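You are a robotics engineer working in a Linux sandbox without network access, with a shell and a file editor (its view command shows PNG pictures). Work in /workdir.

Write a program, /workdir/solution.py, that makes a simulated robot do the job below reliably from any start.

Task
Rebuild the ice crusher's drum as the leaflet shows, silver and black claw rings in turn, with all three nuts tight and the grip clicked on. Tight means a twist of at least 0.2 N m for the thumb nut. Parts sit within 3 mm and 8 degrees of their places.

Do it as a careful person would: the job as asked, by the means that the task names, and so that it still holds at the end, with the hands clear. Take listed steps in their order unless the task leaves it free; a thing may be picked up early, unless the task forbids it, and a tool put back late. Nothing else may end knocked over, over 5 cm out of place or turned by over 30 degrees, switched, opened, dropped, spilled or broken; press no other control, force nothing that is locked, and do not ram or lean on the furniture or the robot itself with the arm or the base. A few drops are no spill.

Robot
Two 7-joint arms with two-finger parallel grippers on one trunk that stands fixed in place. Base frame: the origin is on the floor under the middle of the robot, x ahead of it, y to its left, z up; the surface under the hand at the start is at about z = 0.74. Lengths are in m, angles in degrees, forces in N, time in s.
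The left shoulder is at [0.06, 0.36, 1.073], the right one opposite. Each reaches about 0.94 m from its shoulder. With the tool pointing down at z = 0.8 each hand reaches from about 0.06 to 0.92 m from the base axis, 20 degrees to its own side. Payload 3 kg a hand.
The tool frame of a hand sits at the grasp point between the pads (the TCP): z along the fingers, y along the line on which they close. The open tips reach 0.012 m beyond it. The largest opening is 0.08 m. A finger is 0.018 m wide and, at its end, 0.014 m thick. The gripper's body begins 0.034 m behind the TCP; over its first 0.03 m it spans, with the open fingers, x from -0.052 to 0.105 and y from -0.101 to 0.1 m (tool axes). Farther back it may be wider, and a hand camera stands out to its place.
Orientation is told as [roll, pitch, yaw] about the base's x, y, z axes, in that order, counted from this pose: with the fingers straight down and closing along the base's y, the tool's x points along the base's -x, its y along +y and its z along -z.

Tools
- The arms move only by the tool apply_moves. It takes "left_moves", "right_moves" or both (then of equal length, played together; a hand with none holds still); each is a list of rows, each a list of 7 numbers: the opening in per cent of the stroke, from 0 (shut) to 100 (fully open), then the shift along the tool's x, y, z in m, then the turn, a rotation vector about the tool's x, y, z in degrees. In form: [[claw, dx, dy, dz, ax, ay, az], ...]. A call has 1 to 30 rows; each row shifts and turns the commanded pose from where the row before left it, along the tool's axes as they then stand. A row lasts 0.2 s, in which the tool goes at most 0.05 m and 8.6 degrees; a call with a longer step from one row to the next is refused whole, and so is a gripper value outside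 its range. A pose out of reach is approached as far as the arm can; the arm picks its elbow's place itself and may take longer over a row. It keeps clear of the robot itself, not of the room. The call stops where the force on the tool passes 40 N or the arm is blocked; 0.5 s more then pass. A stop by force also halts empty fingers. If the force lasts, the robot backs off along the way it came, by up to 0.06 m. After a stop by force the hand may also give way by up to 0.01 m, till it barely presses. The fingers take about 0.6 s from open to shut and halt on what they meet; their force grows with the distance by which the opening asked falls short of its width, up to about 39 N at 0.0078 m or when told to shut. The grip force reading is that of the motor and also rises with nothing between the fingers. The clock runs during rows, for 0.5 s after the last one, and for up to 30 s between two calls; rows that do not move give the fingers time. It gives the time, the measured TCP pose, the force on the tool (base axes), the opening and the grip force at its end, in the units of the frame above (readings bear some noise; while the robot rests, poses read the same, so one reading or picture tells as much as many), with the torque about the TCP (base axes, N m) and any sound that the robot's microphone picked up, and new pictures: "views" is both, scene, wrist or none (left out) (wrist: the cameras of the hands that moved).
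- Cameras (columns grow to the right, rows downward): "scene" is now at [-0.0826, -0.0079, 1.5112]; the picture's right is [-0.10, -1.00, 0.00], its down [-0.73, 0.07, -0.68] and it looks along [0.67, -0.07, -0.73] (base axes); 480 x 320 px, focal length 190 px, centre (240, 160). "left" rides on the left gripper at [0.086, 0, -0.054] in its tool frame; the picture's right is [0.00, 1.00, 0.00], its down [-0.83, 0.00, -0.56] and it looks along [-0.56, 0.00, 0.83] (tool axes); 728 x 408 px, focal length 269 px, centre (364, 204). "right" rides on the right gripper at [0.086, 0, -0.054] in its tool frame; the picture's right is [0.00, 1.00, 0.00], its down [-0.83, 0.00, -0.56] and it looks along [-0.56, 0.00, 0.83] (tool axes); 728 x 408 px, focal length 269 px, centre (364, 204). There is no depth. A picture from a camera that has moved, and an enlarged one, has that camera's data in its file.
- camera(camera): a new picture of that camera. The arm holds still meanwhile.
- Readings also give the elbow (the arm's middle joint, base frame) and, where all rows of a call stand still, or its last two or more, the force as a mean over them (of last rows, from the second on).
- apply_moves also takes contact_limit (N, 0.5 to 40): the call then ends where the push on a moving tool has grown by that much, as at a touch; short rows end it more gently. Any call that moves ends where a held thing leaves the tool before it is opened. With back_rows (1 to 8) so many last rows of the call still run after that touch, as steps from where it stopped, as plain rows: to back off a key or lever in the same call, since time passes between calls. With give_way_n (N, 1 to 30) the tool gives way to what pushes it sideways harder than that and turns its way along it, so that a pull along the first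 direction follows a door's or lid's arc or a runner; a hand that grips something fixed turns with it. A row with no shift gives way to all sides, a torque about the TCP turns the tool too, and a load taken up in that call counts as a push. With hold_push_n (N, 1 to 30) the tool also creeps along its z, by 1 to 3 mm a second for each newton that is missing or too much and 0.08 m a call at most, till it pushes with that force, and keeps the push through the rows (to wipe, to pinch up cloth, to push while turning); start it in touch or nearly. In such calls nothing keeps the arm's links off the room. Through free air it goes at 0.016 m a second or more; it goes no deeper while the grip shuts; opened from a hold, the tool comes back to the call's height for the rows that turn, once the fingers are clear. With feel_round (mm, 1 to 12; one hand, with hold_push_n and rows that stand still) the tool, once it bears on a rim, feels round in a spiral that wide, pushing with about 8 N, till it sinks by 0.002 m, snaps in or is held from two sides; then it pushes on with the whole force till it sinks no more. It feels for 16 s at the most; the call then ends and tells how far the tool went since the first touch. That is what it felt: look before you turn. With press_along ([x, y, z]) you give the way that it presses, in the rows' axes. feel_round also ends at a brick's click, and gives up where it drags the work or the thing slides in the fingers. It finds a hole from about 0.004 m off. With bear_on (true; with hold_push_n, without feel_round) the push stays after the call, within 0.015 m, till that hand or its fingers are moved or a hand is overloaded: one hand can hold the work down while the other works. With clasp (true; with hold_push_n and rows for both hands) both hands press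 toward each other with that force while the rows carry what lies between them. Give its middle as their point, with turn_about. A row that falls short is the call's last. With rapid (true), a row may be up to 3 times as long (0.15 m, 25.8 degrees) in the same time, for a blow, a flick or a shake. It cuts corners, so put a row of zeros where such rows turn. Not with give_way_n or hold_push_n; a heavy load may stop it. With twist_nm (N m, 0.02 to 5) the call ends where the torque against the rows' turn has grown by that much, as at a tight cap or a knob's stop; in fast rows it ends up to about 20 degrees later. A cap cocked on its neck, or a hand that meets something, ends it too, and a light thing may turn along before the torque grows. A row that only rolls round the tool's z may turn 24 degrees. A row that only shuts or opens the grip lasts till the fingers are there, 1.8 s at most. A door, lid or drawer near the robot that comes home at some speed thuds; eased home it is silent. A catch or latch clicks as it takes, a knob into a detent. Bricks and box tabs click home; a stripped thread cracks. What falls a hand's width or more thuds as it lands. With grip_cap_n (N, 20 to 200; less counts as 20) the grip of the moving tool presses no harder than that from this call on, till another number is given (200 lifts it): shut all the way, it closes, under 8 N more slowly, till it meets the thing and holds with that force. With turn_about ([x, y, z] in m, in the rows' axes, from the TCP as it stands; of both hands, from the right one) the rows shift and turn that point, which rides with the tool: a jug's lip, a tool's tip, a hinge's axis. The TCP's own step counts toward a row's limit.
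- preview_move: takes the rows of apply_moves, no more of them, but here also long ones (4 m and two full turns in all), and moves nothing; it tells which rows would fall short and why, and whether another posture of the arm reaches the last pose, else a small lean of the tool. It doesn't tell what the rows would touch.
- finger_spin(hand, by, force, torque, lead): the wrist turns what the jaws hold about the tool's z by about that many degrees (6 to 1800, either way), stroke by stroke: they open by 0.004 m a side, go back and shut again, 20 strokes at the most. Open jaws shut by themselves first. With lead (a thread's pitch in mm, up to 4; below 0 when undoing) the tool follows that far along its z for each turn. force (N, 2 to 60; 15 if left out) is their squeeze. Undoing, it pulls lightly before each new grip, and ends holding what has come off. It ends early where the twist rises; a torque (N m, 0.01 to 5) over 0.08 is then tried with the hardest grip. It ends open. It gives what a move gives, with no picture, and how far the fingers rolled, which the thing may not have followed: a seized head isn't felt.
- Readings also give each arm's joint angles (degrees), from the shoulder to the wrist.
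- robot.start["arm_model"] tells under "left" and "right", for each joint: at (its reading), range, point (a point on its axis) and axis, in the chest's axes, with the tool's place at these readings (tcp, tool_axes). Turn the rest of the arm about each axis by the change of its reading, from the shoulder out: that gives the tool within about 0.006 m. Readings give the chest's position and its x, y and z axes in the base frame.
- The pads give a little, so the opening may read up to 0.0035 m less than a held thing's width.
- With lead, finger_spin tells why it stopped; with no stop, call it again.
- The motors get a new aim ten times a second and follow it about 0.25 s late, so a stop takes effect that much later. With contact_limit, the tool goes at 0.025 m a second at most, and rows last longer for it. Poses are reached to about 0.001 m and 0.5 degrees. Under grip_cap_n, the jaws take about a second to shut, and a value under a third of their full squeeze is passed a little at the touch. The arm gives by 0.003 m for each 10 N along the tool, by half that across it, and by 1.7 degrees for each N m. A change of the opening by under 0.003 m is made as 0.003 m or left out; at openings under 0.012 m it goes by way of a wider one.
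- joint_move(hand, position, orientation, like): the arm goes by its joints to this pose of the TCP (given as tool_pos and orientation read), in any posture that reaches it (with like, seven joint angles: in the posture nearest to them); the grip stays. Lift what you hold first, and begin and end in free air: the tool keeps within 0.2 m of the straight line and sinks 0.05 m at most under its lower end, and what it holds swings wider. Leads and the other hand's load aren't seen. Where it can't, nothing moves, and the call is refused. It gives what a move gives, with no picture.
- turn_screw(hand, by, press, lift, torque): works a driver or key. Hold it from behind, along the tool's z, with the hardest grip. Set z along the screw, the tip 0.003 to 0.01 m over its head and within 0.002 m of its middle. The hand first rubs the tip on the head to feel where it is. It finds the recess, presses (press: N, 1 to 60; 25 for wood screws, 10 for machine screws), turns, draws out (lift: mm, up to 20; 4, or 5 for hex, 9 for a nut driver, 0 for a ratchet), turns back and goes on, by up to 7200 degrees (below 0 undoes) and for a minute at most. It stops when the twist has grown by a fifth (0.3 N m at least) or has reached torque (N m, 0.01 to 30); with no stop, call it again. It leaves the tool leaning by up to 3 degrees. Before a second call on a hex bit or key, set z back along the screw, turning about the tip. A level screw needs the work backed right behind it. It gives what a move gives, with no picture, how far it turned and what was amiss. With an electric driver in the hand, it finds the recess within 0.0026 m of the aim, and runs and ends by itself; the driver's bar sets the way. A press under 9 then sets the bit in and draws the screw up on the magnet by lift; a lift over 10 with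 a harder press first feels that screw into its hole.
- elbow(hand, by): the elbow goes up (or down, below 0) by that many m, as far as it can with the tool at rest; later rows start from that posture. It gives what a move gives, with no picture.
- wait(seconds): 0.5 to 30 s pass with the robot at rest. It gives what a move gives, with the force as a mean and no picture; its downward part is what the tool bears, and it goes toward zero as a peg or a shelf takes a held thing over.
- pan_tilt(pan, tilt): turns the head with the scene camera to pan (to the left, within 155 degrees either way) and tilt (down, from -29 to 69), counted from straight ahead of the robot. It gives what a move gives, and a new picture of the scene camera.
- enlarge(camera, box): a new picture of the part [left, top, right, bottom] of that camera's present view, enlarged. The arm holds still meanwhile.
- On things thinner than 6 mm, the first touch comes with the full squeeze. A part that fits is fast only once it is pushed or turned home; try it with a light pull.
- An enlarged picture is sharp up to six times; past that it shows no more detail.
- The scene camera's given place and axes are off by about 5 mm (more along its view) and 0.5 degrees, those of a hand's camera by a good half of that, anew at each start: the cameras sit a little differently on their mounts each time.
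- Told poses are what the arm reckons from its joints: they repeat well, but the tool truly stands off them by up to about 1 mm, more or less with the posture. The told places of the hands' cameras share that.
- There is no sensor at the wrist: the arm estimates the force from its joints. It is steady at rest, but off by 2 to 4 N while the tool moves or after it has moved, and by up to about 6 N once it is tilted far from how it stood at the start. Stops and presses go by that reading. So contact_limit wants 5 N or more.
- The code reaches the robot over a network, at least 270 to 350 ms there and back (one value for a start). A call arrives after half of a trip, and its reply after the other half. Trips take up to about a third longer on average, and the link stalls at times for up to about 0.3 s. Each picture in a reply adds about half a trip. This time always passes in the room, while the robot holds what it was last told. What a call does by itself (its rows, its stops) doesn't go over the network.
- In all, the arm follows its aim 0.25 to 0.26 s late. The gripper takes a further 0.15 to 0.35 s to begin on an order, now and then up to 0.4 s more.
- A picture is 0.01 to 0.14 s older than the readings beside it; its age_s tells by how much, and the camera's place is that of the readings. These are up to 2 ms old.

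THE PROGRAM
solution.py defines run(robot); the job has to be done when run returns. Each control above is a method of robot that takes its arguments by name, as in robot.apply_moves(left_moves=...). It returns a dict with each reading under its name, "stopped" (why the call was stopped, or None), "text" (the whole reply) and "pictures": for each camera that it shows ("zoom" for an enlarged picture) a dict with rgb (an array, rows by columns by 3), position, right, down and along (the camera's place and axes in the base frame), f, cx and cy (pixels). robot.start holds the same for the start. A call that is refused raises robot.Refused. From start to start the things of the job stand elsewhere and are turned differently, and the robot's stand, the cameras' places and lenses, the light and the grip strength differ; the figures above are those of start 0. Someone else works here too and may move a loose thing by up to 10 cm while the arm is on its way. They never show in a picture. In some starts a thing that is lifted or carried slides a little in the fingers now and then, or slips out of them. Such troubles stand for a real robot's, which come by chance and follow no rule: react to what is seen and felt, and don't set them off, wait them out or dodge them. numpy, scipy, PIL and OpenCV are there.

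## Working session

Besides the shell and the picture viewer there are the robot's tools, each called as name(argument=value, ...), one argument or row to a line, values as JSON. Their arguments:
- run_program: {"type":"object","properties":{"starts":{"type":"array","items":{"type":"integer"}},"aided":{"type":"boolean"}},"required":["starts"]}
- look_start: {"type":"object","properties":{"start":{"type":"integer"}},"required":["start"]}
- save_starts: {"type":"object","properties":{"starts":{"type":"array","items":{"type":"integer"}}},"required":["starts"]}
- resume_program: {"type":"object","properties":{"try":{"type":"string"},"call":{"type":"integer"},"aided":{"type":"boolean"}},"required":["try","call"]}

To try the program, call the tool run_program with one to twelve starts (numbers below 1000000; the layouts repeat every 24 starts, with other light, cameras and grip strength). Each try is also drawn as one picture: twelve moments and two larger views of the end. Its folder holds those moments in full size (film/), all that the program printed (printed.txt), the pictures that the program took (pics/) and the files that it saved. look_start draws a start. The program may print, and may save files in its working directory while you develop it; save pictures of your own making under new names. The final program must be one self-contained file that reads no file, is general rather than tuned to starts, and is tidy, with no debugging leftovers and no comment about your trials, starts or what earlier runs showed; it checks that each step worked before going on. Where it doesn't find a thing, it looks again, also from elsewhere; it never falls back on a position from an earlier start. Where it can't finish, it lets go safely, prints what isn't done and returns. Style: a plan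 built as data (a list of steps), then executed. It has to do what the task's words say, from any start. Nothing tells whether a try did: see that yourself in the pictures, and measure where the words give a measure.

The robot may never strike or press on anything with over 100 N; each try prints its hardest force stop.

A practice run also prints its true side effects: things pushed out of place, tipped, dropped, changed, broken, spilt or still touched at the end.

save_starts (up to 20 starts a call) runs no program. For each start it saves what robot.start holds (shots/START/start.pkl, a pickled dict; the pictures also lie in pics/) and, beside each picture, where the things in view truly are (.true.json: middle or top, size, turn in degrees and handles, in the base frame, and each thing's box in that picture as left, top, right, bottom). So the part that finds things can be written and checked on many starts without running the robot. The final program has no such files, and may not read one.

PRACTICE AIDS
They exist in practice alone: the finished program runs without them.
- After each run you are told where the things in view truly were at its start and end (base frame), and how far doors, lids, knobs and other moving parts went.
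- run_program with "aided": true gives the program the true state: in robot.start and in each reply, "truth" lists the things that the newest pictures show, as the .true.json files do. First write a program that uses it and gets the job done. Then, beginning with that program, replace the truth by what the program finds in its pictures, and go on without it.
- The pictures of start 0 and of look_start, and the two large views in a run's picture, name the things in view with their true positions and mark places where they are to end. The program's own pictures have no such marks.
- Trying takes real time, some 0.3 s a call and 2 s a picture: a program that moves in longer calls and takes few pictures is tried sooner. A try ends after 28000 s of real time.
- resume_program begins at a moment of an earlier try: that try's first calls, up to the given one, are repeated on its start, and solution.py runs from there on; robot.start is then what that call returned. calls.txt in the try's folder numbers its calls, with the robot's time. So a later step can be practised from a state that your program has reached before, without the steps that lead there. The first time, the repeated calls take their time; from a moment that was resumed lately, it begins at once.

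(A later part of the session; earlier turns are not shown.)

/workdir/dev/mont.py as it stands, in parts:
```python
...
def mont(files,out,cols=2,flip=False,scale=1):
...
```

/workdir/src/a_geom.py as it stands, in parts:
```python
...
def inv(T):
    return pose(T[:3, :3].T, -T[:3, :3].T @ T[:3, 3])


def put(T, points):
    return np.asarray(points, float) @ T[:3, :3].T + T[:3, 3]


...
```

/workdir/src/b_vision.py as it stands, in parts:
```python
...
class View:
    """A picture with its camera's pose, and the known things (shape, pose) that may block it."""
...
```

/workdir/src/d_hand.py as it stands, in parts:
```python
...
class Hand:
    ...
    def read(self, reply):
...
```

```bash
cd /workdir && cat src/b_vision.py src/c_parts.py
```

```text
# ---------------------------------------------------------------- pictures and edge fitting

class View:
    """A picture with its camera's pose, and the known things (shape, pose) that may block it."""

    def __init__(self, picture, mount=np.eye(4), blocks=()):
        axes = np.stack([picture["right"], picture["down"], picture["along"]], 1)
        self.told = pose(Rotation.from_matrix(axes).as_matrix(), picture["position"])
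        self.camera = self.told @ mount
        self.f, self.centre = picture["f"], np.array([picture["cx"], picture["cy"]]) - 0.5
        self.rgb = np.ascontiguousarray(picture["rgb"])
        self.size = np.array(self.rgb.shape[1::-1])
        self.blocks = list(blocks)
        self.tones = np.sqrt(self.rgb.astype(np.float32) + 8) * 16
        self.smooth = {}

    @property
    def eye(self):
        return self.camera[:3, 3]

    def project(self, points):
        local = put(inv(self.camera), points)
        return local[..., :2] / np.maximum(local[..., 2:], 1e-3) * self.f + self.centre

    def within(self, pixels, margin=3):
        return ((pixels >= margin) & (pixels < self.size - margin)).all(-1)

    def blocked(self, points, blocks=()):
        hidden = np.zeros(len(points), bool)
        for shape, T in [*self.blocks, *blocks]:
            back = inv(T)
            hidden |= shape.hides(put(back, points), put(back, self.eye))
        return hidden

    def sample(self, pixels, blur=0.0, image=None):
        if image is None:
            if blur not in self.smooth:
                self.smooth[blur] = cv2.GaussianBlur(self.tones, (0, 0), blur) if blur else self.tones
            image = self.smooth[blur]
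        flat = pixels.reshape(len(pixels), -1, 2).astype(np.float32)
        values = cv2.remap(image, flat, None, cv2.INTER_LINEAR, borderMode=cv2.BORDER_REPLICATE)
        return values.reshape(*pixels.shape[:-1], -1)


class Edges:
    """The edge points of a posed shape in one view, each with the picture's edges found across it."""

    def __init__(self, shape, T, view, reach, blocks=(), most=500):
        index = shape.outline(put(inv(T), view.eye))
        self.whole = max(len(index), 1)
        index = index[view.within(view.project(put(T, shape.points[index])))]
        stride = max(1.0, len(index) / most)
        index = index[np.arange(0, len(index) - 0.5, stride).astype(int)]
        index = index[~view.blocked(put(T, shape.points[index]), blocks)]
        points, tangents = put(T, shape.points[index]), shape.tangents[index] @ T[:3, :3].T
        pixels = view.project(points)
        run = (view.project(points + tangents * 0.1 * MM) - pixels) / (0.1 * MM)
        self.scale = view.f / np.linalg.norm(put(T, shape.middle) - view.eye)
        keep = np.linalg.norm(run, axis=1) > 0.25 * self.scale
        self.view, self.index, self.points = view, index[keep], shape.points[index[keep]]
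        self.seen = len(self.index) * stride / self.whole
        self.pixels, along = pixels[keep], unit(run[keep])
        self.normals = along[:, ::-1] * [1, -1]
        self.found = self._search(along, max(reach * self.scale, 2.0)) if keep.any() else np.zeros((0, 1))

    def _search(self, along, reach):
        step = max(0.5, reach / 20)
        across = np.arange(-np.ceil(reach / step) - 3, np.ceil(reach / step) + 3.5) * step
        lengthwise = np.array([-1.0, -0.5, 0.0, 0.5, 1.0]) * np.clip(0.5 * MM * self.scale, 1.0, 4.0)
        spots = (self.pixels[:, None, None] + self.normals[:, None, None] * across[None, :, None, None]
                 + along[:, None, None] * lengthwise[None, None, :, None])
        strips = self.view.sample(spots, 0.7 if step < 0.9 else 1.3)
        lines = strips.mean(2)
        slope = np.linalg.norm(lines[:, 2:] - lines[:, :-2], axis=2) / (2 * step)
        askew = np.linalg.norm(strips[:, 1:-1, 3:].mean(2) - strips[:, 1:-1, :2].mean(2), axis=2) / (1.5 * lengthwise[-1])
        a, b, c = slope[:, :-2], slope[:, 1:-1], slope[:, 2:]
        width = 2 * int(3 / step) + 1
        nearby = cv2.dilate(b, np.ones((1, width), np.uint8))
        peak = (b >= a) & (b > c) & (b > 1.6) & (b > 0.5 * nearby) & (b > 1.5 * askew[:, 1:-1])
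        where = across[2:-2] + step * 0.5 * (a - c) / np.minimum(a - 2 * b + c, -1e-6)
        order = np.argsort(-np.where(peak, b, 0), axis=1)[:, :4]
        take = lambda values: np.take_along_axis(values, order, 1)
        self.strength = take(b)
        return np.where(take(peak), take(where), 1e4)

    def misses(self, T):
        """Distance (px) to the nearest edge found, its weight, and its derivative by the pose."""
        view, points = self.view, put(T, self.points)
        local = put(inv(view.camera), points)
        depth = np.maximum(local[:, 2:], 1e-3)
        moved = ((local[:, :2] / depth * view.f + view.centre - self.pixels) * self.normals).sum(1)
        misses = self.found - moved[:, None]
        rows, best = np.arange(len(points)), np.abs(misses).argmin(1)
        slope = np.c_[self.normals, -(self.normals * local[:, :2] / depth).sum(1)] * view.f / depth
        slope = slope @ view.camera[:3, :3].T
        weight = np.clip(self.strength[rows, best] / 6.0, 0.2, 1.0) if len(rows) else np.zeros(0)
        return misses[rows, best], weight, np.c_[slope, np.cross(points - T[:3, 3], slope)]


class Fit:
    """A shape's pose fitted to views. score is the share of its shown edges that the pictures bear out."""

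    def __init__(self, shape, start, views, doubt, reaches=(3.0, 1.5, 0.7, 0.4), blocks=(), prior=None, most=500):
        self.shape, self.pose, self.views = shape, start.copy(), views
        prior = start if prior is None else prior
        pull = np.diag(1 / np.asarray(doubt) ** 2) if np.ndim(doubt) == 1 else np.linalg.inv(doubt)
        self.information = pull
        for reach in reaches:
            self.edges = [Edges(shape, self.pose, view, reach * MM, blocks, most) for view in views]
            for shrink in (1.0, 0.8, 0.6, 0.5, 0.4):
                matrix, push = pull.copy(), pull @ gap(prior, self.pose)
                for edges in self.edges:
                    miss, weight, slope = edges.misses(self.pose)
                    band = max(reach * MM * edges.scale * shrink, 1.2)
                    weight = weight * np.clip(1 - (miss / band) ** 2, 0, 1) ** 2 / (band * 0.6) ** 2
                    weight *= min(1.0, 150 / max(len(miss), 1))
                    matrix += slope.T @ (slope * weight[:, None])
                    push += slope.T @ (weight * miss)
                self.pose = nudged(self.pose, np.linalg.solve(matrix, push))
                self.information = matrix
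        hits = [np.abs(e.misses(self.pose)[0]) < max(1.0, 0.22 * MM * e.scale) for e in self.edges]
        self.score = sum(h.sum() for h in hits) / max(sum(len(h) for h in hits), 30)
        self.seen = max(e.seen for e in self.edges)


# ---------------------------------------------------------------- the parts

def ring_shape(phase):
    claw = np.array([(6.25, 11.45), (7.95, 19.6), (3.1, 29.0), (-8.25, 33.2), (-5.2, 24.6), (-5.85, 10.8)])
    star = np.vstack([claw @ turn("z", phase + a)[:2, :2].T for a in range(0, 360, 60)])
    return Shape([prism(star, 0, 5), lathe([(5, 13.05), (13.4, 13.05), (14, 12.45)])],
                 [lathe([(0, 9.4), (0.8, 8.5), (14, 8.5)], 6, 30)])


def rod_holes(x, top):
    return [lathe([(0, 5.4), (0.8, 4.6), (top, 4.6)], at=(x, y)) for y in (-30, 30)]


def comb_shape():
    tooth = rounded([(-8, 15.8, 0), (-30.7, 4, 1), (-30.7, -3.9, 1), (-8, -9.7, 0)])
    return Shape([prism(box(-8, 8, -38, 38, 6.1), 0, 14), prism(tooth, 6.9, 11.6)], rod_holes(0, 14))


def plate_shape():
    half = [(56, 39, 6.2), (38, 39, 4.2), (38, 20, 4.2), (-20, 20, 10)]
    outline = rounded(half + [(x, -y, r) for x, y, r in half[::-1]])
    return Shape([prism(outline, 0, 10)], rod_holes(47, 10) + [lathe([(0, 10.3), (10, 10.3)])])


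def bush_shape():
    return Shape([lathe([(-9, 9), (-8, 10), (0, 10)]), lathe([(0, 14), (13, 14)])],
                 [lathe([(-9, 7.3), (-8.1, 6.4), (13, 6.4)])])


def nut_shape():
    return Shape([lathe([(0, 12.5), (0.9, 13.35), (11.1, 13.35), (12, 12.5)])], [lathe([(0, 4.3), (12, 4.3)])])


def crank_shape():
    arm = rounded([(-9, 7.2, 0), (-89.6, 8.9, 8.1), (-89.6, -8.9, 8.1), (-9, -7.2, 0)])
    return Shape([prism(arm, 0, 9), lathe([(0, 12), (18, 12)]), lathe([(9, 4), (27.3, 4), (29.7, 2.5)], at=(-80, 0))],
                 [lathe([(0, 6.37), (18, 6.37)], 4, 45)])


def grip_shape():
    return Shape([lathe([(0, 9), (4, 11), (34, 11), (40, 8)])], [lathe([(0, 5.3), (1, 4.3), (22, 4.3)])])


def base_shape():
    rods = [lathe([(0, 4), (103.8, 4), (105.5, 3)], at=(47, y)) for y in (-30, 30)]
    shaft = [lathe([(0, 8.1), (82, 8.1), (84, 6.65)], 6, 30), lathe([(84, 6), (106.8, 6), (107.8, 5)]),
             lathe([(107.8, 5.87), (125.4, 5.87)], 4, 45), lathe([(125.4, 4), (135.8, 4), (137.5, 3)])]
    return Shape([prism(box(-54.8, 69.7, -49.6, 49.6, 1.5), -14, 0), *rods, *shaft], cell=0.6)


def pads_shape(opening):
    """Both finger ends, drawn with z along the closing line."""
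    side = rounded([(8.8, -12, 4.6), (8.8, 5.45, 0), (-8.8, 5.45, 0), (-8.8, -12, 4.6)])
    levels = opening / MM / 2 + np.array([0, 9.5, 14.3])
    return Shape([prism(side, *np.sort(sign * levels[k:k + 2])) for sign in (1, -1) for k in (0, 1)])


def finger_shape(pad):
    """The finger on the tool's +y side, from its pad's face; with pad False, only what lies behind the pad."""
    stem = [(-36, box(-11, 11, 14, 26.5)), (-21, box(-11, 11, 14, 26.5)), (-5, box(-9.5, 9.5, 7.5, 15))]
    end = [(-6, box(-9.4, 9.4, -0.5, 15)), (9, box(-9.4, 9.4, -0.5, 15)), (12.6, box(-7, 7, -0.5, 15))]
    return Shape([stem, end] if pad else [stem], cell=0.5, spacing=50)


FINGER, FINGER_STEM = finger_shape(True), finger_shape(False)
PADS_IN_TOOL = pose([[1, 0, 0], [0, 0, 1], [0, -1, 0]])
BASE = base_shape()
```

```bash
cd /workdir && cat src/d_hand.py dev/dbg.py dev/e1.py dev/e2.py dev/lib.py dev/tr.py dev/mont.py
```

```text
# ---------------------------------------------------------------- a hand

DOWN = pose(np.diag([-1.0, 1.0, -1.0]))
CAMERA_IN_TOOL = pose(Rotation.from_matrix([[0, -0.8268, -0.5625], [1, 0, 0], [0, -0.5625, 0.8268]]).as_matrix(),
                      (0.086, 0, -0.054))
STROKE = 0.08


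class Trouble(Exception):
    """A step did not go as it should."""


def upright(at, spin=0.0, lean=(0, 0, 0)):
    """A tool pose: pointing down, spun about the vertical, then leaned by a rotation vector (degrees)."""
    return pose(Rotation.from_rotvec(lean, degrees=True).as_matrix(), at) @ turn("z", spin) @ DOWN


def spin_and_lean(T):
    axis = np.cross(-UP, T[:3, 2])
    lean = unit(axis) * angle(-UP, T[:3, 2])
    level = Rotation.from_rotvec(-lean, degrees=True).as_matrix() @ T[:3, :3]
    return heading(-level[:, 0]), lean


class Hand:
    """One arm with its gripper and camera."""

    def __init__(self, robot, side):
        self.robot, self.side = robot, side
        self.sign = 1 if side == "left" else -1
        self.shoulder = np.array(robot.start["chest position"]) + robot.start["arm_model"][side]["point"][0]
        self.mount = np.eye(4)
        self.read(robot.start)
        self.aim, self.opening = self.pose.copy(), STROKE
        picture = robot.start["pictures"][side]
        self.lens = {name: picture[name] for name in ("f", "cx", "cy")}
        self.frame = np.array(picture["rgb"].shape[1::-1])

    def read(self, reply):
        value = lambda name: reply[f"{self.side}_{name}"]
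        self.reply = reply
        self.pose = pose(Rotation.from_euler("xyz", value("orientation"), degrees=True).as_matrix(),
                         value("tool_pos")) @ DOWN
        self.width, self.force = value("grip_width"), np.array(value("ft_force"))
        self.joints = np.array(value("joint angles"))
        return reply

    def unwound(self, T):
        """T's spin, counted so that the wrist reaches it without passing its stop."""
        middle = heading(T[:3, 3] - self.shoulder) - 45 * self.sign
        return middle + wrap(spin_and_lean(T)[0] - middle)

    def rows(self, goals, step, turn_step, start=None):
        """Rows through the goals, with lean and spin changing evenly."""
        rows, last = [], self.aim if start is None else start
        for goal in goals:
            first = last
            spins, leans = (self.unwound(first), self.unwound(goal)), (spin_and_lean(first)[1], spin_and_lean(goal)[1])
            if apart(first, goal)[1] < 30:
                spins = spins[0], spins[0] + wrap(spins[1] - spins[0])
            swing = np.hypot(spins[1] - spins[0], np.linalg.norm(leans[1] - leans[0]))
            count = int(np.ceil(max(apart(first, goal)[0] / step, swing / turn_step, 1e-6)))
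            for t in np.arange(1, count + 1) / count:
                mix = lambda a, b: (1 - t) * a + t * b
                here = upright(mix(first[:3, 3], goal[:3, 3]), mix(*spins), mix(*leans))
                change = inv(last) @ here
                rows.append([100 * self.opening / STROKE, *change[:3, 3], *np.degrees(rotvec(change))])
                last = here
        return np.array(rows).tolist()

    def reaches(self, *goals, start=None):
        """Whether the arm can follow this path from where it stands."""
        rows = self.rows(goals, 0.25, 40)
        return "every row is in reach" in self.robot.preview_move(**{self.side + "_moves": rows[:30]})["text"]

    def send(self, rows, **options):
        for first in range(0, len(rows), 30):
            reply = self.read(self.robot.apply_moves(**{self.side + "_moves": rows[first:first + 30]}, **options))
            if reply["stopped"]:
                break
        return reply["stopped"]

    def move(self, *goals, opening=None, step=0.04, settle=0, **options):
        """Go through the goals; returns why the move was stopped, or None."""
        if opening is not None:
            self.opening = float(np.clip(opening, 0, STROKE))
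        rows = self.rows(goals, step, 8.0)
        stopped = self.send(rows + [rows[-1][:1] + [0.0] * 6] * settle, **options)
        distance, degrees = apart(self.pose, goals[-1])
        if stopped or distance > 3 * MM or degrees > 2:
            self.aim = self.pose.copy()
            return stopped or "fell short"
        self.aim = nudged(goals[-1], 0.25 * gap(self.pose, goals[-1]))
        return None

    def jaws(self, opening, **options):
        self.opening = float(np.clip(opening, 0, STROKE))
        self.send([[100 * self.opening / STROKE] + [0.0] * 6], **options)
        return self.width

    def fingers(self, finger=FINGER, tool=None):
        tool = self.pose if tool is None else tool
        return [(finger, tool @ turn("z", a) @ shift(y=self.width / 2)) for a in (0, 180)]

    def look(self, points=None, blocks=(), zoom=6.0):
        """A picture from the hand's camera, enlarged as far as it still holds the points."""
        if points is None:
            picture = self.robot.camera(camera=self.side)["pictures"][self.side]
        else:
            local = put(inv(self.pose @ CAMERA_IN_TOOL @ self.mount), points)
            pixels = local[:, :2] / np.maximum(local[:, 2:], 0.02) * self.lens["f"] + (self.lens["cx"], self.lens["cy"])
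            low, high = np.clip(pixels.min(0), 0, self.frame), np.clip(pixels.max(0), 0, self.frame)
            half = self.frame / 2 * np.clip(((high - low) / self.frame).max(), 1 / zoom, 1)
            centre = np.clip((low + high) / 2, half, self.frame - half)
            corners = [int(round(v)) for v in (*(centre - half), *(centre + half))]
            picture = self.robot.enlarge(camera=self.side, box=corners)["pictures"]["zoom"]
        view = View(picture, self.mount)
        view.tool = view.told @ inv(CAMERA_IN_TOOL)
        view.blocks = [*blocks, *self.fingers(tool=view.tool)]
        return view

import pickle, time
np.set_printoptions(precision=2, suppress=True, linewidth=170)
def show(T): return np.r_[T[:3,3]*1000, Rotation.from_matrix(T[:3,:3]).as_euler('xyz',degrees=True)]
def overlay(view, items, up=1, blocks=()):
    im=cv2.resize(view.rgb[:,:,::-1],None,fx=up,fy=up,interpolation=cv2.INTER_CUBIC)
    for shape,T in items:
        e=Edges(shape,T,view,0.0004,blocks,most=600); m=e.misses(T)[0]
        for p,k in zip(e.pixels,m):
            cv2.circle(im,tuple(np.round(((p+0.5)*up-0.5)*16).astype(int)),12,(0,255,0) if abs(k)<max(1,0.00022*e.scale) else (0,0,255),-1,cv2.LINE_AA,4)
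    return im
_n=[0]
def snap(name, view, items=(), blocks=()):
    _n[0]+=1; cv2.imwrite('d%03d_%s.jpg'%(_n[0],name), overlay(view, items, 1, blocks))
def extra(r):
    return [l for l in r['text'].split('\n') if not l.startswith(('left_','right_','chest','head','time_s','left joints','right joints'))]
def state(h, tag=''):
    print(tag, h.reply['time_s'], show(h.pose@DOWN), 'F', h.force, 'T', h.reply[h.side+'_torque'], 'w %.1f'%(h.width*1000), h.reply[h.side+'_finger_force'], extra(h.reply))
def corners(shape,T,pad=0.004):
    lo,hi=shape.low-pad,shape.high+pad
    return put(T,[[x,y,z] for x in (lo[0],hi[0]) for y in (lo[1],hi[1]) for z in (lo[2],hi[2])])
def calib_pads(h):
    h.jaws(0.048); P=pads_shape(h.width); v=h.look(put(h.pose,[[0,-.045,0.02],[0,.045,-0.015]])); v.blocks=h.fingers(FINGER_STEM,v.tool)
    T=v.tool@PADS_IN_TOOL; best=None
    for d in [(0,0,0)]+[(x,y,z) for x in(-3,3) for y in(-3,3) for z in(-3,3)]:
        f=Fit(P,nudged(T,np.r_[np.array(d)*MM,0,0,0]),[v],spread(4,0.3),prior=T,most=200)
        if best is None or f.score>best.score: best=f
    h.mount=inv(v.told)@T@inv(best.pose)@v.told
    print('mount',h.side,show(h.mount),best.score); snap('pads',v,[(P,best.pose)])
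def run(robot):
    Lh,Rh=Hand(robot,'left'),Hand(robot,'right')
    Rh.move(upright((0.45,-0.35,1.0))); Lh.move(upright((0.55,0.1,1.0)))
    calib_pads(Lh); calib_pads(Rh)
    base=shift(0.7082,-0.0360,0.766)@turn('z',-90); placed=[]
    def measure(h,shape,T,doubt,name,blocks=(),**k):
        v=h.look(corners(shape,T)); f=Fit(shape,T,[v],doubt,blocks=blocks,**k); print(name,show(f.pose),'%.2f %.2f'%(f.score,f.seen)); snap(name,v,[(shape,f.pose)],blocks); return f.pose,v
    def job(h,shape,T,grasp,width,goal,stopz,name):
        nonlocal base
        G=T@grasp
        h.move(shift(z=0.95-h.pose[2,3])@h.aim, shift(z=0.95-G[2,3])@G, shift(z=0.06)@G, opening=0.06, settle=2)
        T,_=measure(h,shape,T,spread(3,2,5),name); G=T@grasp
        h.move(shift(z=0.03)@G,opening=width+0.014); print(h.move(G,contact_limit=8,settle=1)); state(h,'down')
        h.jaws(0); state(h,'shut'); held=inv(h.pose)@T
        h.move(shift(z=0.05)@G,settle=2); P,v=measure(h,shape,h.pose@held,spread(2,2),'held'); print('slip',show(inv(v.tool@held)@P)); held=inv(v.tool)@P
        tool=lambda z: base@shift(z=z)@goal@inv(held)
        h.move(shift(z=0.96-h.pose[2,3])@h.aim, tool(0.175), tool(0.150),settle=2)
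        P,v=measure(h,shape,h.pose@held,spread(1,1),'held2'); print('slip',show(inv(v.tool@held)@P)); held=inv(v.tool)@P
        base,v=measure(h,BASE,base,spread(2,0.1,0.5),'base',blocks=placed+[(shape,P)])
        print(h.move(tool(0.142),tool(stopz),contact_limit=8,step=0.005)); state(h,'in'); print('part in base',show(inv(base)@h.pose@held))
        h.jaws(width+0.008); state(h,'open')
        h.move(shift(z=0.97-h.pose[2,3])@h.aim,settle=2); state(h,'up')
    S,B,C=ring_shape(30),ring_shape(0),comb_shape()
    job(Lh,S,shift(0.77,0.155,0.752)@turn('z',-22),upright((0,0,0.019),0),0.026,turn('z',60),0.086,'ring')
    placed.append((S,base.copy())); P,v=measure(Lh,S,base@turn('z',60),spread(2,2,5),'placed',blocks=[(BASE,base)]); print(show(inv(base)@P))
    Lh.move(upright((0.5,0.3,1.0)))
    job(Rh,C,shift(0.5361,-0.2612,0.752)@turn('z',-66),upright((0,-0.021,0.017),90),0.016,shift(0.047),0.055,'comb')
    placed.append((C,base@shift(0.047))); P,v=measure(Rh,C,base@shift(0.047),spread(2,2,5),'placed',blocks=[(BASE,base)]); print(show(inv(base)@P))
    Rh.move(upright((0.5,-0.3,1.0)))
    job(Lh,B,shift(0.668,0.155,0.752)@turn('z',-73),upright((0,0,0.019),60),0.026,turn('z',0),0.078,'ring')
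    P,v=measure(Lh,B,base@shift(z=0.014),spread(2,2,5),'placed',blocks=[(BASE,base)]); print(show(inv(base)@P))
def run(robot):
    Lh,Rh=Hand(robot,'left'),Hand(robot,'right'); out={}
    def keep(n,h,box=None):
        r=robot.camera(camera=h.side) if box is None else robot.enlarge(camera=h.side,box=box)
        p=dict(r['pictures'][h.side if box is None else 'zoom']); p['w']=h.width; out[h.side[0]+n]=p
    def cam(h,x,y,z,pitch):
        T=upright((0,0,0),0,(0,pitch,0)); return shift(*(np.array([x,y,z])-(T@CAMERA_IN_TOOL)[:3,3]))@T
    for h in (Lh,Rh): h.move(upright((0.42,0.40*h.sign,1.03)))
    for h in (Lh,Rh):
        s=h.sign
        print(h.move(cam(h,0.44,0.26*s,1.08,20),opening=0.02,settle=3)); keep('pad0',h,[264,255,464,367])
        h.jaws(0.08); keep('pad1',h,[184,206,544,408]); keep('w0',h)
        print(h.move(cam(h,0.44,0.20*s,1.08,20),settle=2)); keep('w1',h); keep('z0',h,[121,30,607,302])
        print(h.move(cam(h,0.64,0.20*s,1.08,15),settle=2)); keep('w2',h); keep('z1',h,[136,50,592,306])
        print(h.move(cam(h,0.64,0.26*s,1.08,15),settle=2)); keep('w3',h)
        h.move(upright((0.42,0.40*h.sign,1.03)))
    pickle.dump(out,open('survey.pkl','wb'))
import pickle,sys,glob,time
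sys.path.insert(0,'/workdir/dev')
for f in ('a_geom','b_vision','c_parts_dev'): exec(open(f'/workdir/src/{f}.py').read())
from mont import mont
np.set_printoptions(precision=2,suppress=True,linewidth=170)
def L(run,n): return pickle.load(open(glob.glob(f'/workdir/runs/{run:03d}_*/{n}.pkl')[0],'rb'))
def overlay(view, items, up=1, crop=True, blocks=()):
    im=cv2.resize(view.rgb[:,:,::-1],None,fx=up,fy=up,interpolation=cv2.INTER_CUBIC); allp=[]
    for shape,T in items:
        e=Edges(shape,T,view,0.0004,blocks,most=3000); m=e.misses(T)[0]
        for p,k in zip(e.pixels,m):
            cv2.circle(im,tuple(np.round(((p+0.5)*up-0.5)*16).astype(int)),12,(0,255,0) if abs(k)<max(1,0.00022*e.scale) else (0,0,255),-1,cv2.LINE_AA,4)
        allp.append(e.pixels)
    if crop and len(np.vstack(allp)):
        a=np.vstack(allp); lo=np.maximum(a.min(0)*up-20,0).astype(int); hi=(a.max(0)*up+20).astype(int); im=im[lo[1]:hi[1],lo[0]:hi[0]]
    return im
def tri(views,pix):
    A=np.zeros((3,3)); b=np.zeros(3)
    for v,p in zip(views,pix):
        d=unit(v.camera[:3,:3]@np.r_[(np.array(p)-v.centre)/v.f,1]); M=np.eye(3)-np.outer(d,d); A+=M; b+=M@v.eye
    return np.linalg.solve(A,b)
def show(T): return np.r_[T[:3,3]*1000, Rotation.from_matrix(T[:3,:3]).as_euler('xyz',degrees=True)]
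_Shape=Shape
class Shape(_Shape):
    def __init__(s, solids, holes=(), cell=0.4, spacing=0.8, blank=(), raw=False):
        rows = np.vstack([s._edges(x, 1, spacing) for x in solids] + [s._edges(h, -1, spacing) for h in holes])
        s.raw = rows[:,:3]*MM
        if raw: return
        super().__init__(solids,holes,cell,spacing,blank)
        s.mask = ~s.fills(s.raw + unit(rows[:,6:12].reshape(-1,2,3).sum(1))*1.8*s.cell)
def refine(make, p, free, objs, mount_free=False, mount=np.eye(4), reaches=(2,1.5,1,0.7,0.5,0.4,0.3,0.3), kin=0.4, psig=2.0, doubt=None, fixed_pose=False):
    """objs: list of [T, [pics]]. Each view has its own small pose slack."""
    p={k:v+0.0013*(i%7+1) if k in free else v for i,(k,v) in enumerate(p.items())}; p0=dict(p); nf=len(free)
    allv=[(i,View(pic)) for i,o in enumerate(objs) for pic in o[1]]
    slack=np.zeros((len(allv),6)); mount=mount.copy(); N=nf+6+6*len(objs)+6*len(allv)
    ks=spread(kin,0.12*kin)
    for reach in reaches:
      for rep in range(2):
        sh=make(p); D=[]
        for k in free:
            for dl in (1e-5,-1e-5):
                r=make({**p,k:p[k]+dl},raw=True).raw
                if len(r)==len(sh.raw): break
            D.append(((r-sh.raw)/dl)[sh.mask])
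        H=np.zeros((N,N)); g=np.zeros(N); sc=[]
        for j,(i,v) in enumerate(allv):
            v.camera=nudged(v.told@mount,slack[j]); T=objs[i][0]
            e=Edges(sh,T,v,reach*MM,most=1500); m,w,J=e.misses(T); band=max(reach*MM*e.scale*(1 if rep==0 else 0.6),1.2)
            sc.append((np.abs(m)<1).mean())
            w=w*np.clip(1-(m/band)**2,0,1)**2/(0.6*band)**2
            A=np.zeros((len(m),N))
            for k in range(nf): A[:,k]=(J[:,:3]*(D[k][e.index]@T[:3,:3].T)).sum(1)
            Jc=-np.c_[J[:,:3],np.cross(put(T,e.points)-v.eye,J[:,:3])]; Rc=v.camera[:3,:3]
            A[:,nf:nf+6]=np.c_[Jc[:,:3]@Rc,Jc[:,3:]@Rc]
            A[:,nf+6+6*i:nf+12+6*i]=J; o=nf+6+6*len(objs)+6*j; A[:,o:o+6]=Jc
            H+=A.T@(A*w[:,None]); g+=A.T@(w*m)
            H[o:o+6,o:o+6]+=np.diag(1/ks**2); g[o:o+6]-=slack[j]/ks**2
        for k in range(nf): H[k,k]+=1/psig**2; g[k]+=(p0[free[k]]-p[free[k]])/psig**2
        H[nf:nf+6,nf:nf+6]+=np.diag(1/(spread(3,0.4) if mount_free else spread(1e-4,1e-5))**2)
        for i in range(len(objs)): H[nf+6+6*i:nf+12+6*i,nf+6+6*i:nf+12+6*i]+=np.diag(1/(spread(5,5) if doubt is None else doubt)**2)
        x=np.linalg.solve(H,g)
        for k in range(nf): p[free[k]]+=x[k]
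        mount=mount@nudged(np.eye(4),x[nf:nf+6])
        for i in range(len(objs)): objs[i][0]=nudged(objs[i][0],x[nf+6+6*i:nf+12+6*i])
        slack+=x[nf+6+6*len(objs):].reshape(-1,6)
    C=np.sqrt(np.diag(np.linalg.inv(H)))
    print(', '.join(f'{k}={p[k]:.2f}({C[i]:.2f})' for i,k in enumerate(free))); print('score',np.array(sc), show(mount) if mount_free else '')
    for o in objs: print('pose',show(o[0]))
    for j,(i,v) in enumerate(allv): v.camera=nudged(v.told@mount,slack[j])
    return p,mount,allv,slack
import json,glob,sys
def things(s):
    T={}
    for c in ('scene','right','left'):
        for t in json.load(open(f'/workdir/shots/{s}/pics/000_{c}.true.json'))['things']:
            T[(t['name'],tuple(t['centre']))]=t
    return sorted(T.values(),key=lambda t:t['name'])
if __name__=='__main__':
  for s in sys.argv[1:]:
    print('---',s)
    print(' | '.join('%s %s y%d t%d'%(''.join(w[0] for w in t['name'].split()),','.join('%d'%round(1000*c) for c in t['centre']),t['yaw'],t['tilt']) for t in things(s)))
import cv2,numpy as np,sys
def mont(files,out,cols=2,flip=False,scale=1):
    ims=[cv2.imread(f) if isinstance(f,str) else f for f in files]
    H=max(i.shape[0] for i in ims); W=max(i.shape[1] for i in ims)
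    o=[]
    for i in ims:
        if flip: i=i[::-1,::-1]
        c=np.zeros((H,W,3),np.uint8); c[:i.shape[0],:i.shape[1]]=i; o.append(c)
    while len(o)%cols: o.append(np.zeros((H,W,3),np.uint8))
    m=np.vstack([np.hstack(o[i:i+cols]) for i in range(0,len(o),cols)])
    if scale!=1: m=cv2.resize(m,None,fx=scale,fy=scale,interpolation=cv2.INTER_AREA if scale<1 else cv2.INTER_CUBIC)
    cv2.imwrite(out,m)
if __name__=='__main__':
    a=sys.argv[1:]; flip='-f' in a; a=[x for x in a if x!='-f']
    cols=2; scale=1
    for x in list(a):
        if x.startswith('-c'): cols=int(x[2:]); a.remove(x)
        if x.startswith('-s'): scale=float(x[2:]); a.remove(x)
    mont(a,'/workdir/dev/m.png',cols,flip,scale)
```

```bash
cd /workdir && cat > dev/sv.py <<'E'
import pickle,sys,cv2
sys.path.insert(0,'dev')
from mont import mont
s=sys.argv[1]; keys=sys.argv[2:]
d=pickle.load(open(f'runs/009_start{s}/survey.pkl','rb'))
mont([d[k]['rgb'][:,:,::-1] for k in keys],'dev/m.png',2,True)
E
python3 dev/sv.py 0 lw1 rw1 lz0 rz0 lw2 rw2 lz1 rz1; ls runs; ls start0/pics
```

```text
002_start1
003_start0
004_start0
005_start0
006_start0
007_start0
008_start0
009_start0
009_start1
009_start10
009_start11
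009_start2
009_start3
009_start4
009_start5
009_start6
009_start7
009_start8
009_start9
000_left.json
000_left.png
000_right.json
000_right.png
000_scene.json
000_scene.png
```

View /workdir/dev/m.png

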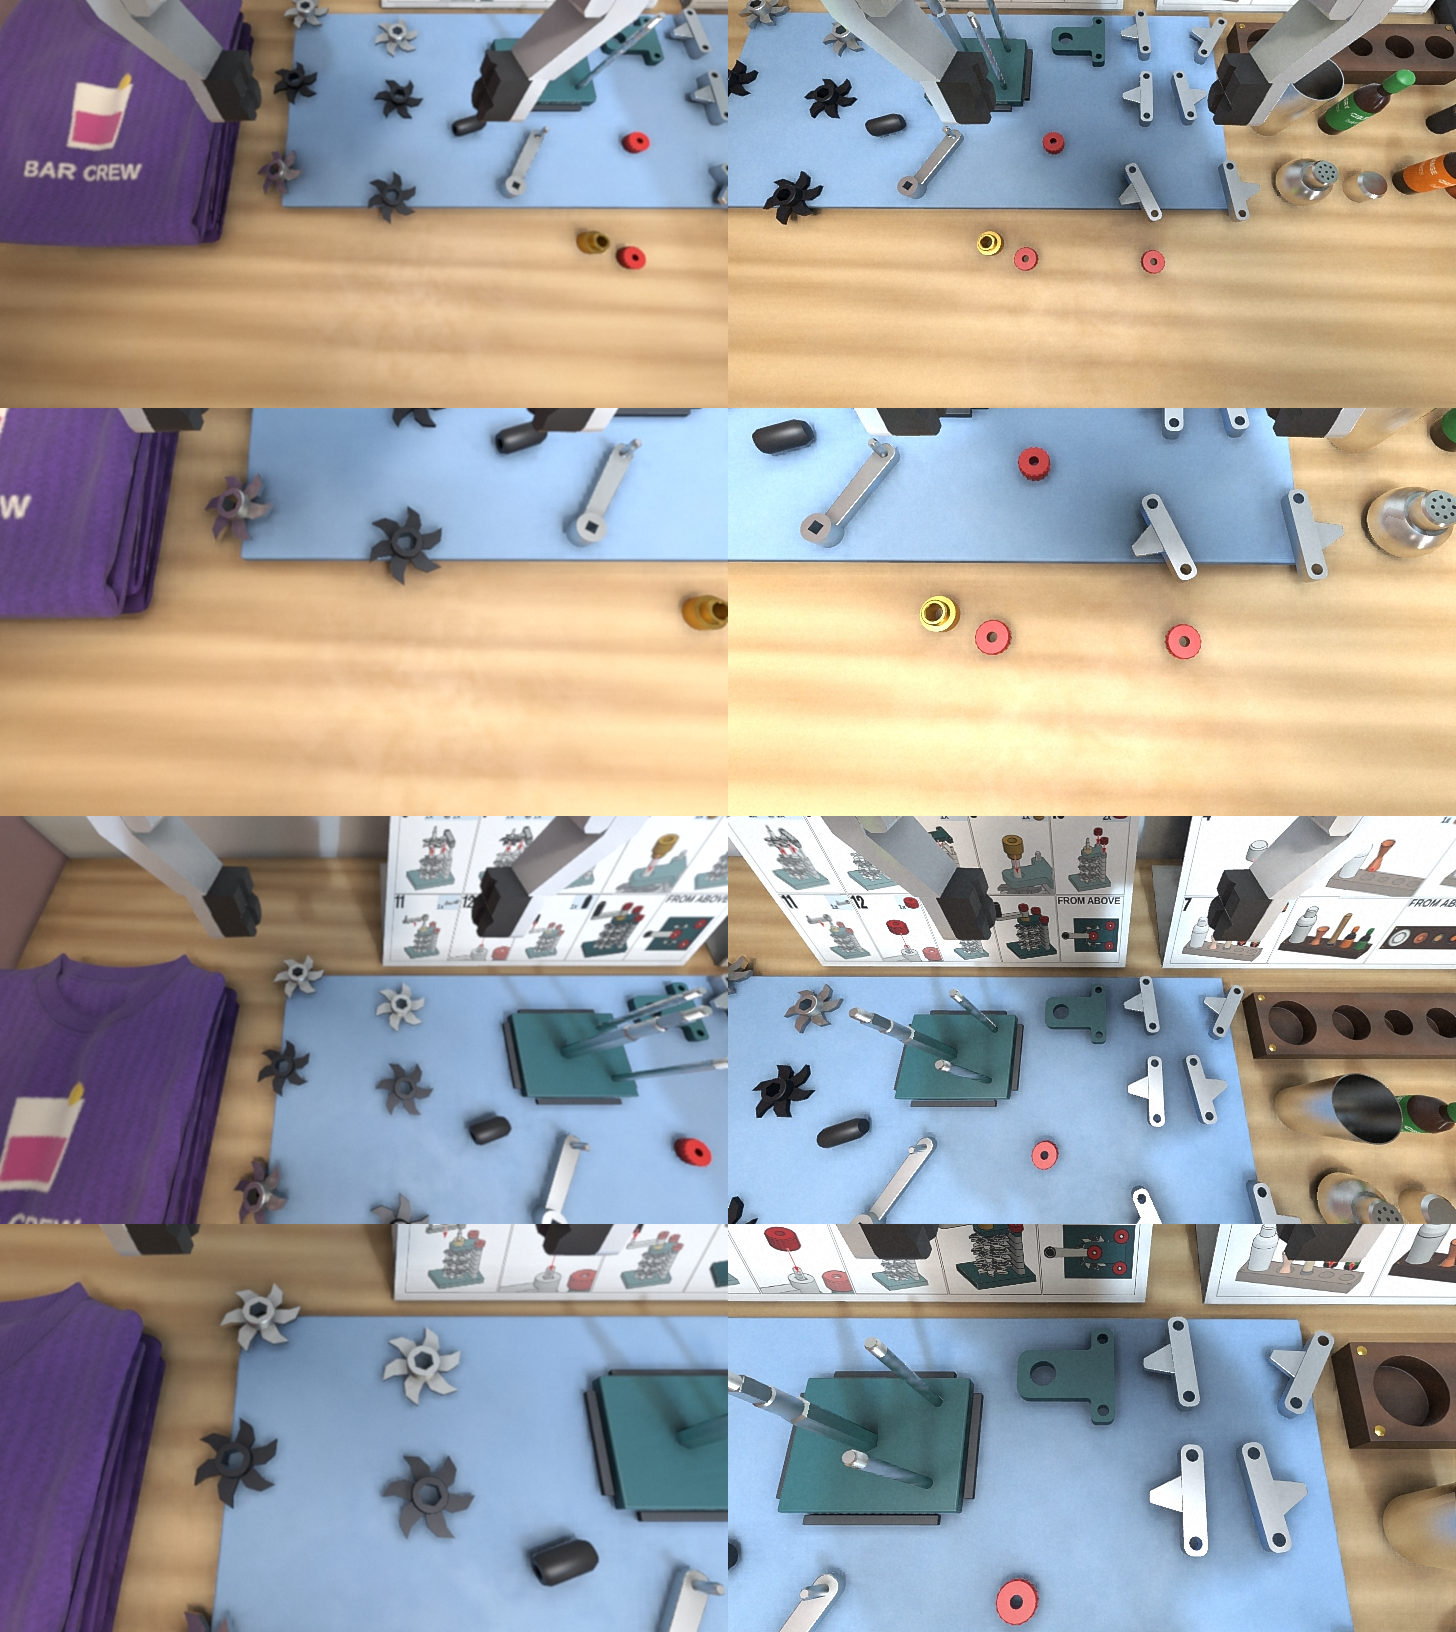

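```bash
cd /workdir && cat > dev/sv2.py <<'E'
import pickle,sys,cv2
sys.path.insert(0,'dev')
from mont import mont
k=sys.argv[1]
mont([pickle.load(open(f'runs/009_start{s}/survey.pkl','rb'))[k]['rgb'][:,:,::-1] for s in sys.argv[2:]],'dev/m.png',2,True)
E
python3 dev/sv2.py rw3 1 2 3 4 5 6 7 8
```

```text
(no output)
```

View /workdir/dev/m.png

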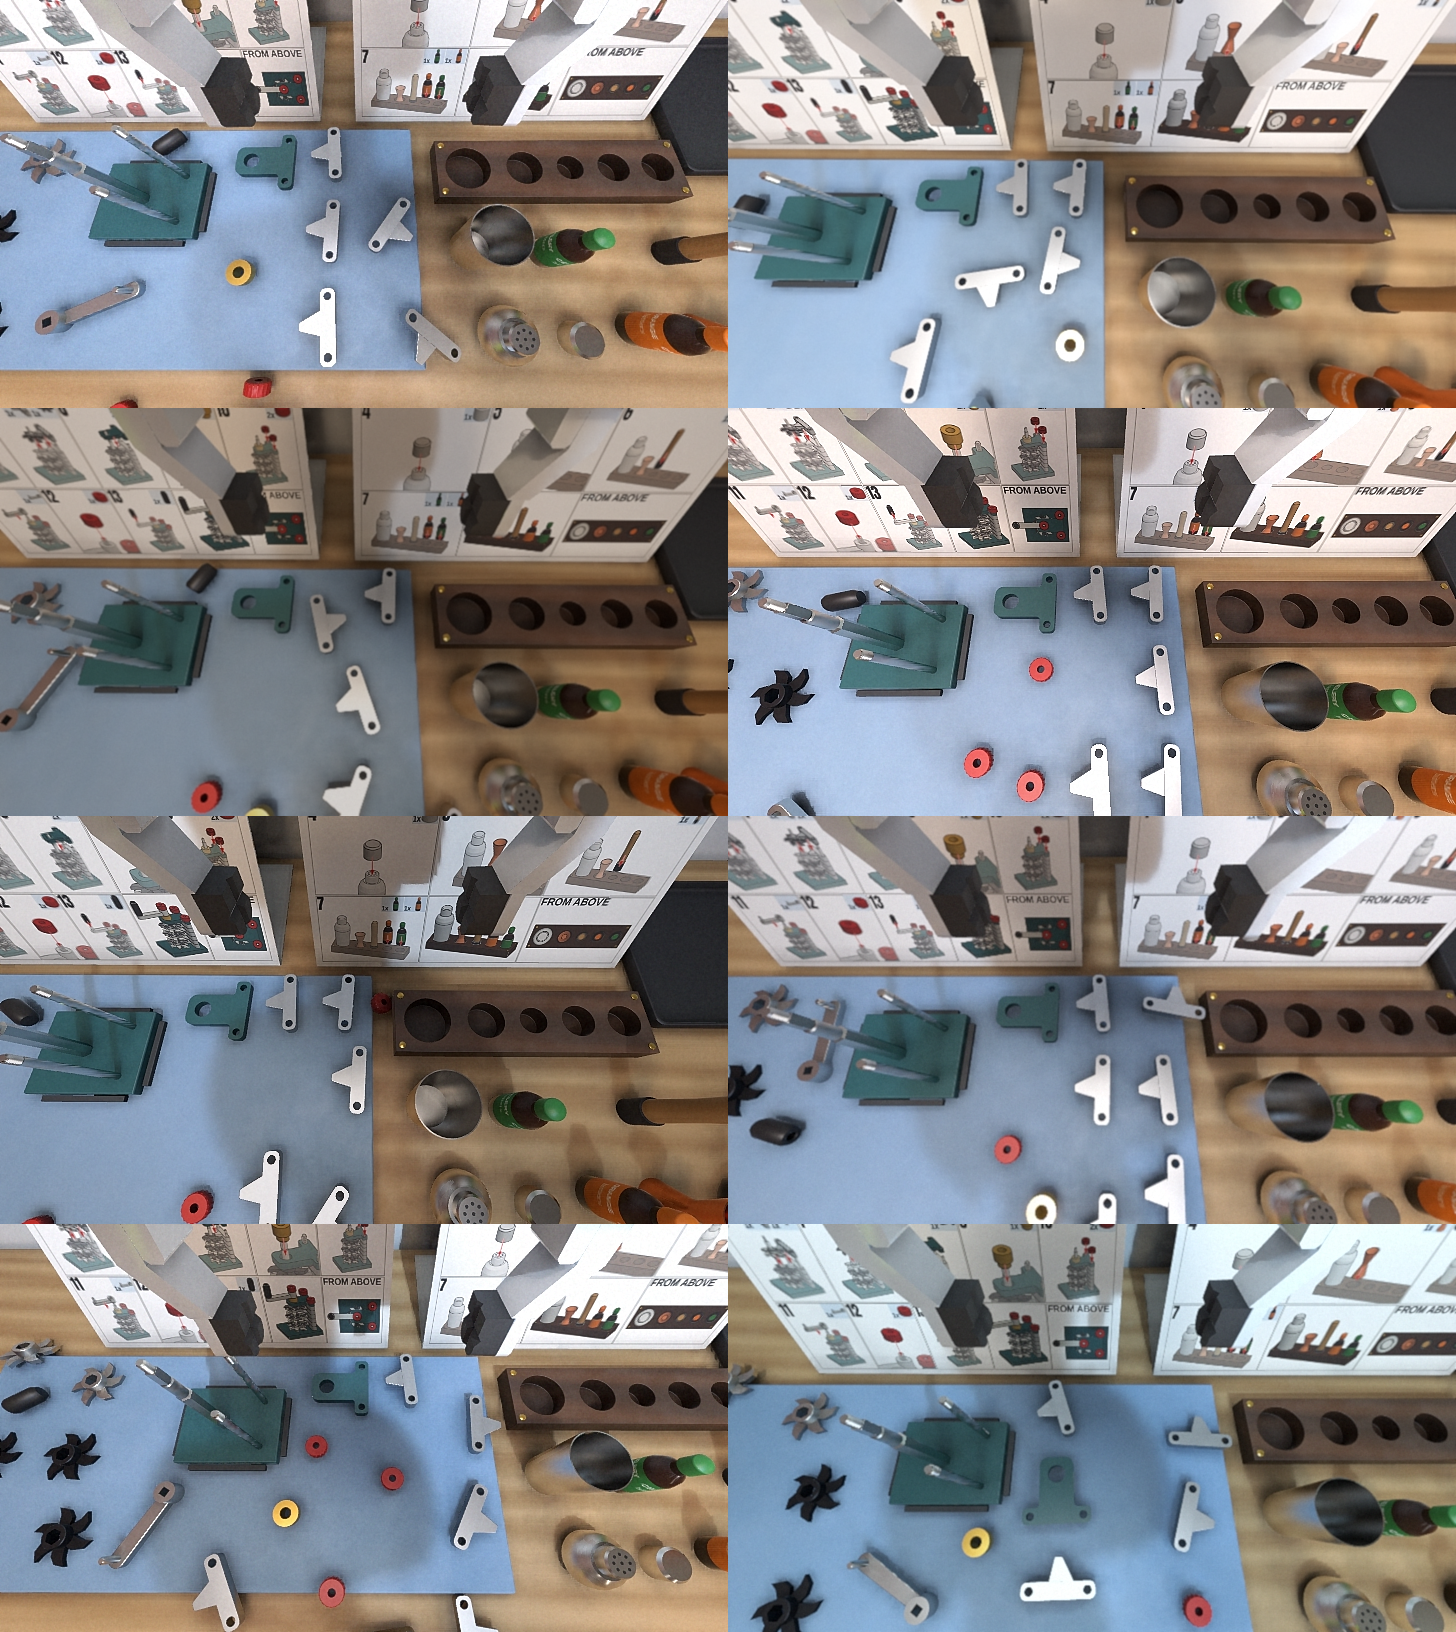

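```bash
cd /workdir && cat > dev/lib2.py <<'E'
import pickle,sys,glob,time
sys.path.insert(0,'/workdir/dev')
import os
for f in ('a_geom','b_vision','c_parts','d_hand','e_find'):
    if os.path.exists(f'/workdir/src/{f}.py'): exec(compile(open(f'/workdir/src/{f}.py').read(),f,'exec'))
exec(open('/workdir/dev/dbg.py').read())
from mont import mont
from tr import things
def SV(s): return pickle.load(open(f'/workdir/runs/009_start{s}/survey.pkl','rb'))
E
cat > dev/t5.py <<'E'
exec(open('/workdir/dev/lib2.py').read())
def cloud(a,b):
    base=put(inv(a.camera),b.eye)
    if base[0]<0: a,b=b,a
    Rl,Rr,P1,P2,Q=cv2.stereoRectify(*[x for v in (a,b) for x in (np.array([[v.f,0,v.centre[0]],[0,v.f,v.centre[1]],[0,0,1]]),None)],tuple(a.size),(inv(b.camera)@a.camera)[:3,:3].copy(),(inv(b.camera)@a.camera)[:3,3:].copy())[:5]
    ims=[]
    for v,R,P in ((a,Rl,P1),(b,Rr,P2)):
        m=cv2.initUndistortRectifyMap(np.array([[v.f,0,v.centre[0]],[0,v.f,v.centre[1]],[0,0,1]]),None,R,P,tuple(a.size),cv2.CV_32FC1)
        ims.append(cv2.remap(cv2.GaussianBlur(v.rgb,(0,0),0.7),*m,cv2.INTER_LINEAR))
    sg=cv2.StereoSGBM_create(24,96,5,P1=8*75,P2=32*75*2,disp12MaxDiff=1,uniquenessRatio=15,speckleWindowSize=80,speckleRange=1,mode=cv2.STEREO_SGBM_MODE_HH)
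    d=sg.compute(*ims)/16.
    pts=cv2.reprojectImageTo3D(d.astype(np.float32),Q); ok=d>=24
    pts=put(a.camera,pts@Rl)
    return pts,ok,ims[0]
out=[]
for s in sys.argv[1:]:
    d=SV(s); t=time.time()
    H=np.zeros((300,560))-1
    for pair in (('rw2','rw3'),('rw0','rw1'),('lw2','lw3'),('lw0','lw1')):
        a,b=[View(d[k]) for k in pair]
        pts,ok,im=cloud(a,b)
        z=np.where(ok,pts[...,2]-0.74,-1)
        col=cv2.applyColorMap(np.clip(z*1000*1.6+20,0,255).astype(np.uint8),cv2.COLORMAP_TURBO); col[~ok]=0
        if pair[0]=='rw2': out+= [im[::-1,::-1,::-1],col[::-1,::-1]]
    print(time.time()-t)
mont(out,'dev/m.png',2)
E
python3 dev/t5.py 0 2 3 7
```

```text
0.5412626266479492
0.4788694381713867
0.48920369148254395
0.4983394145965576
```

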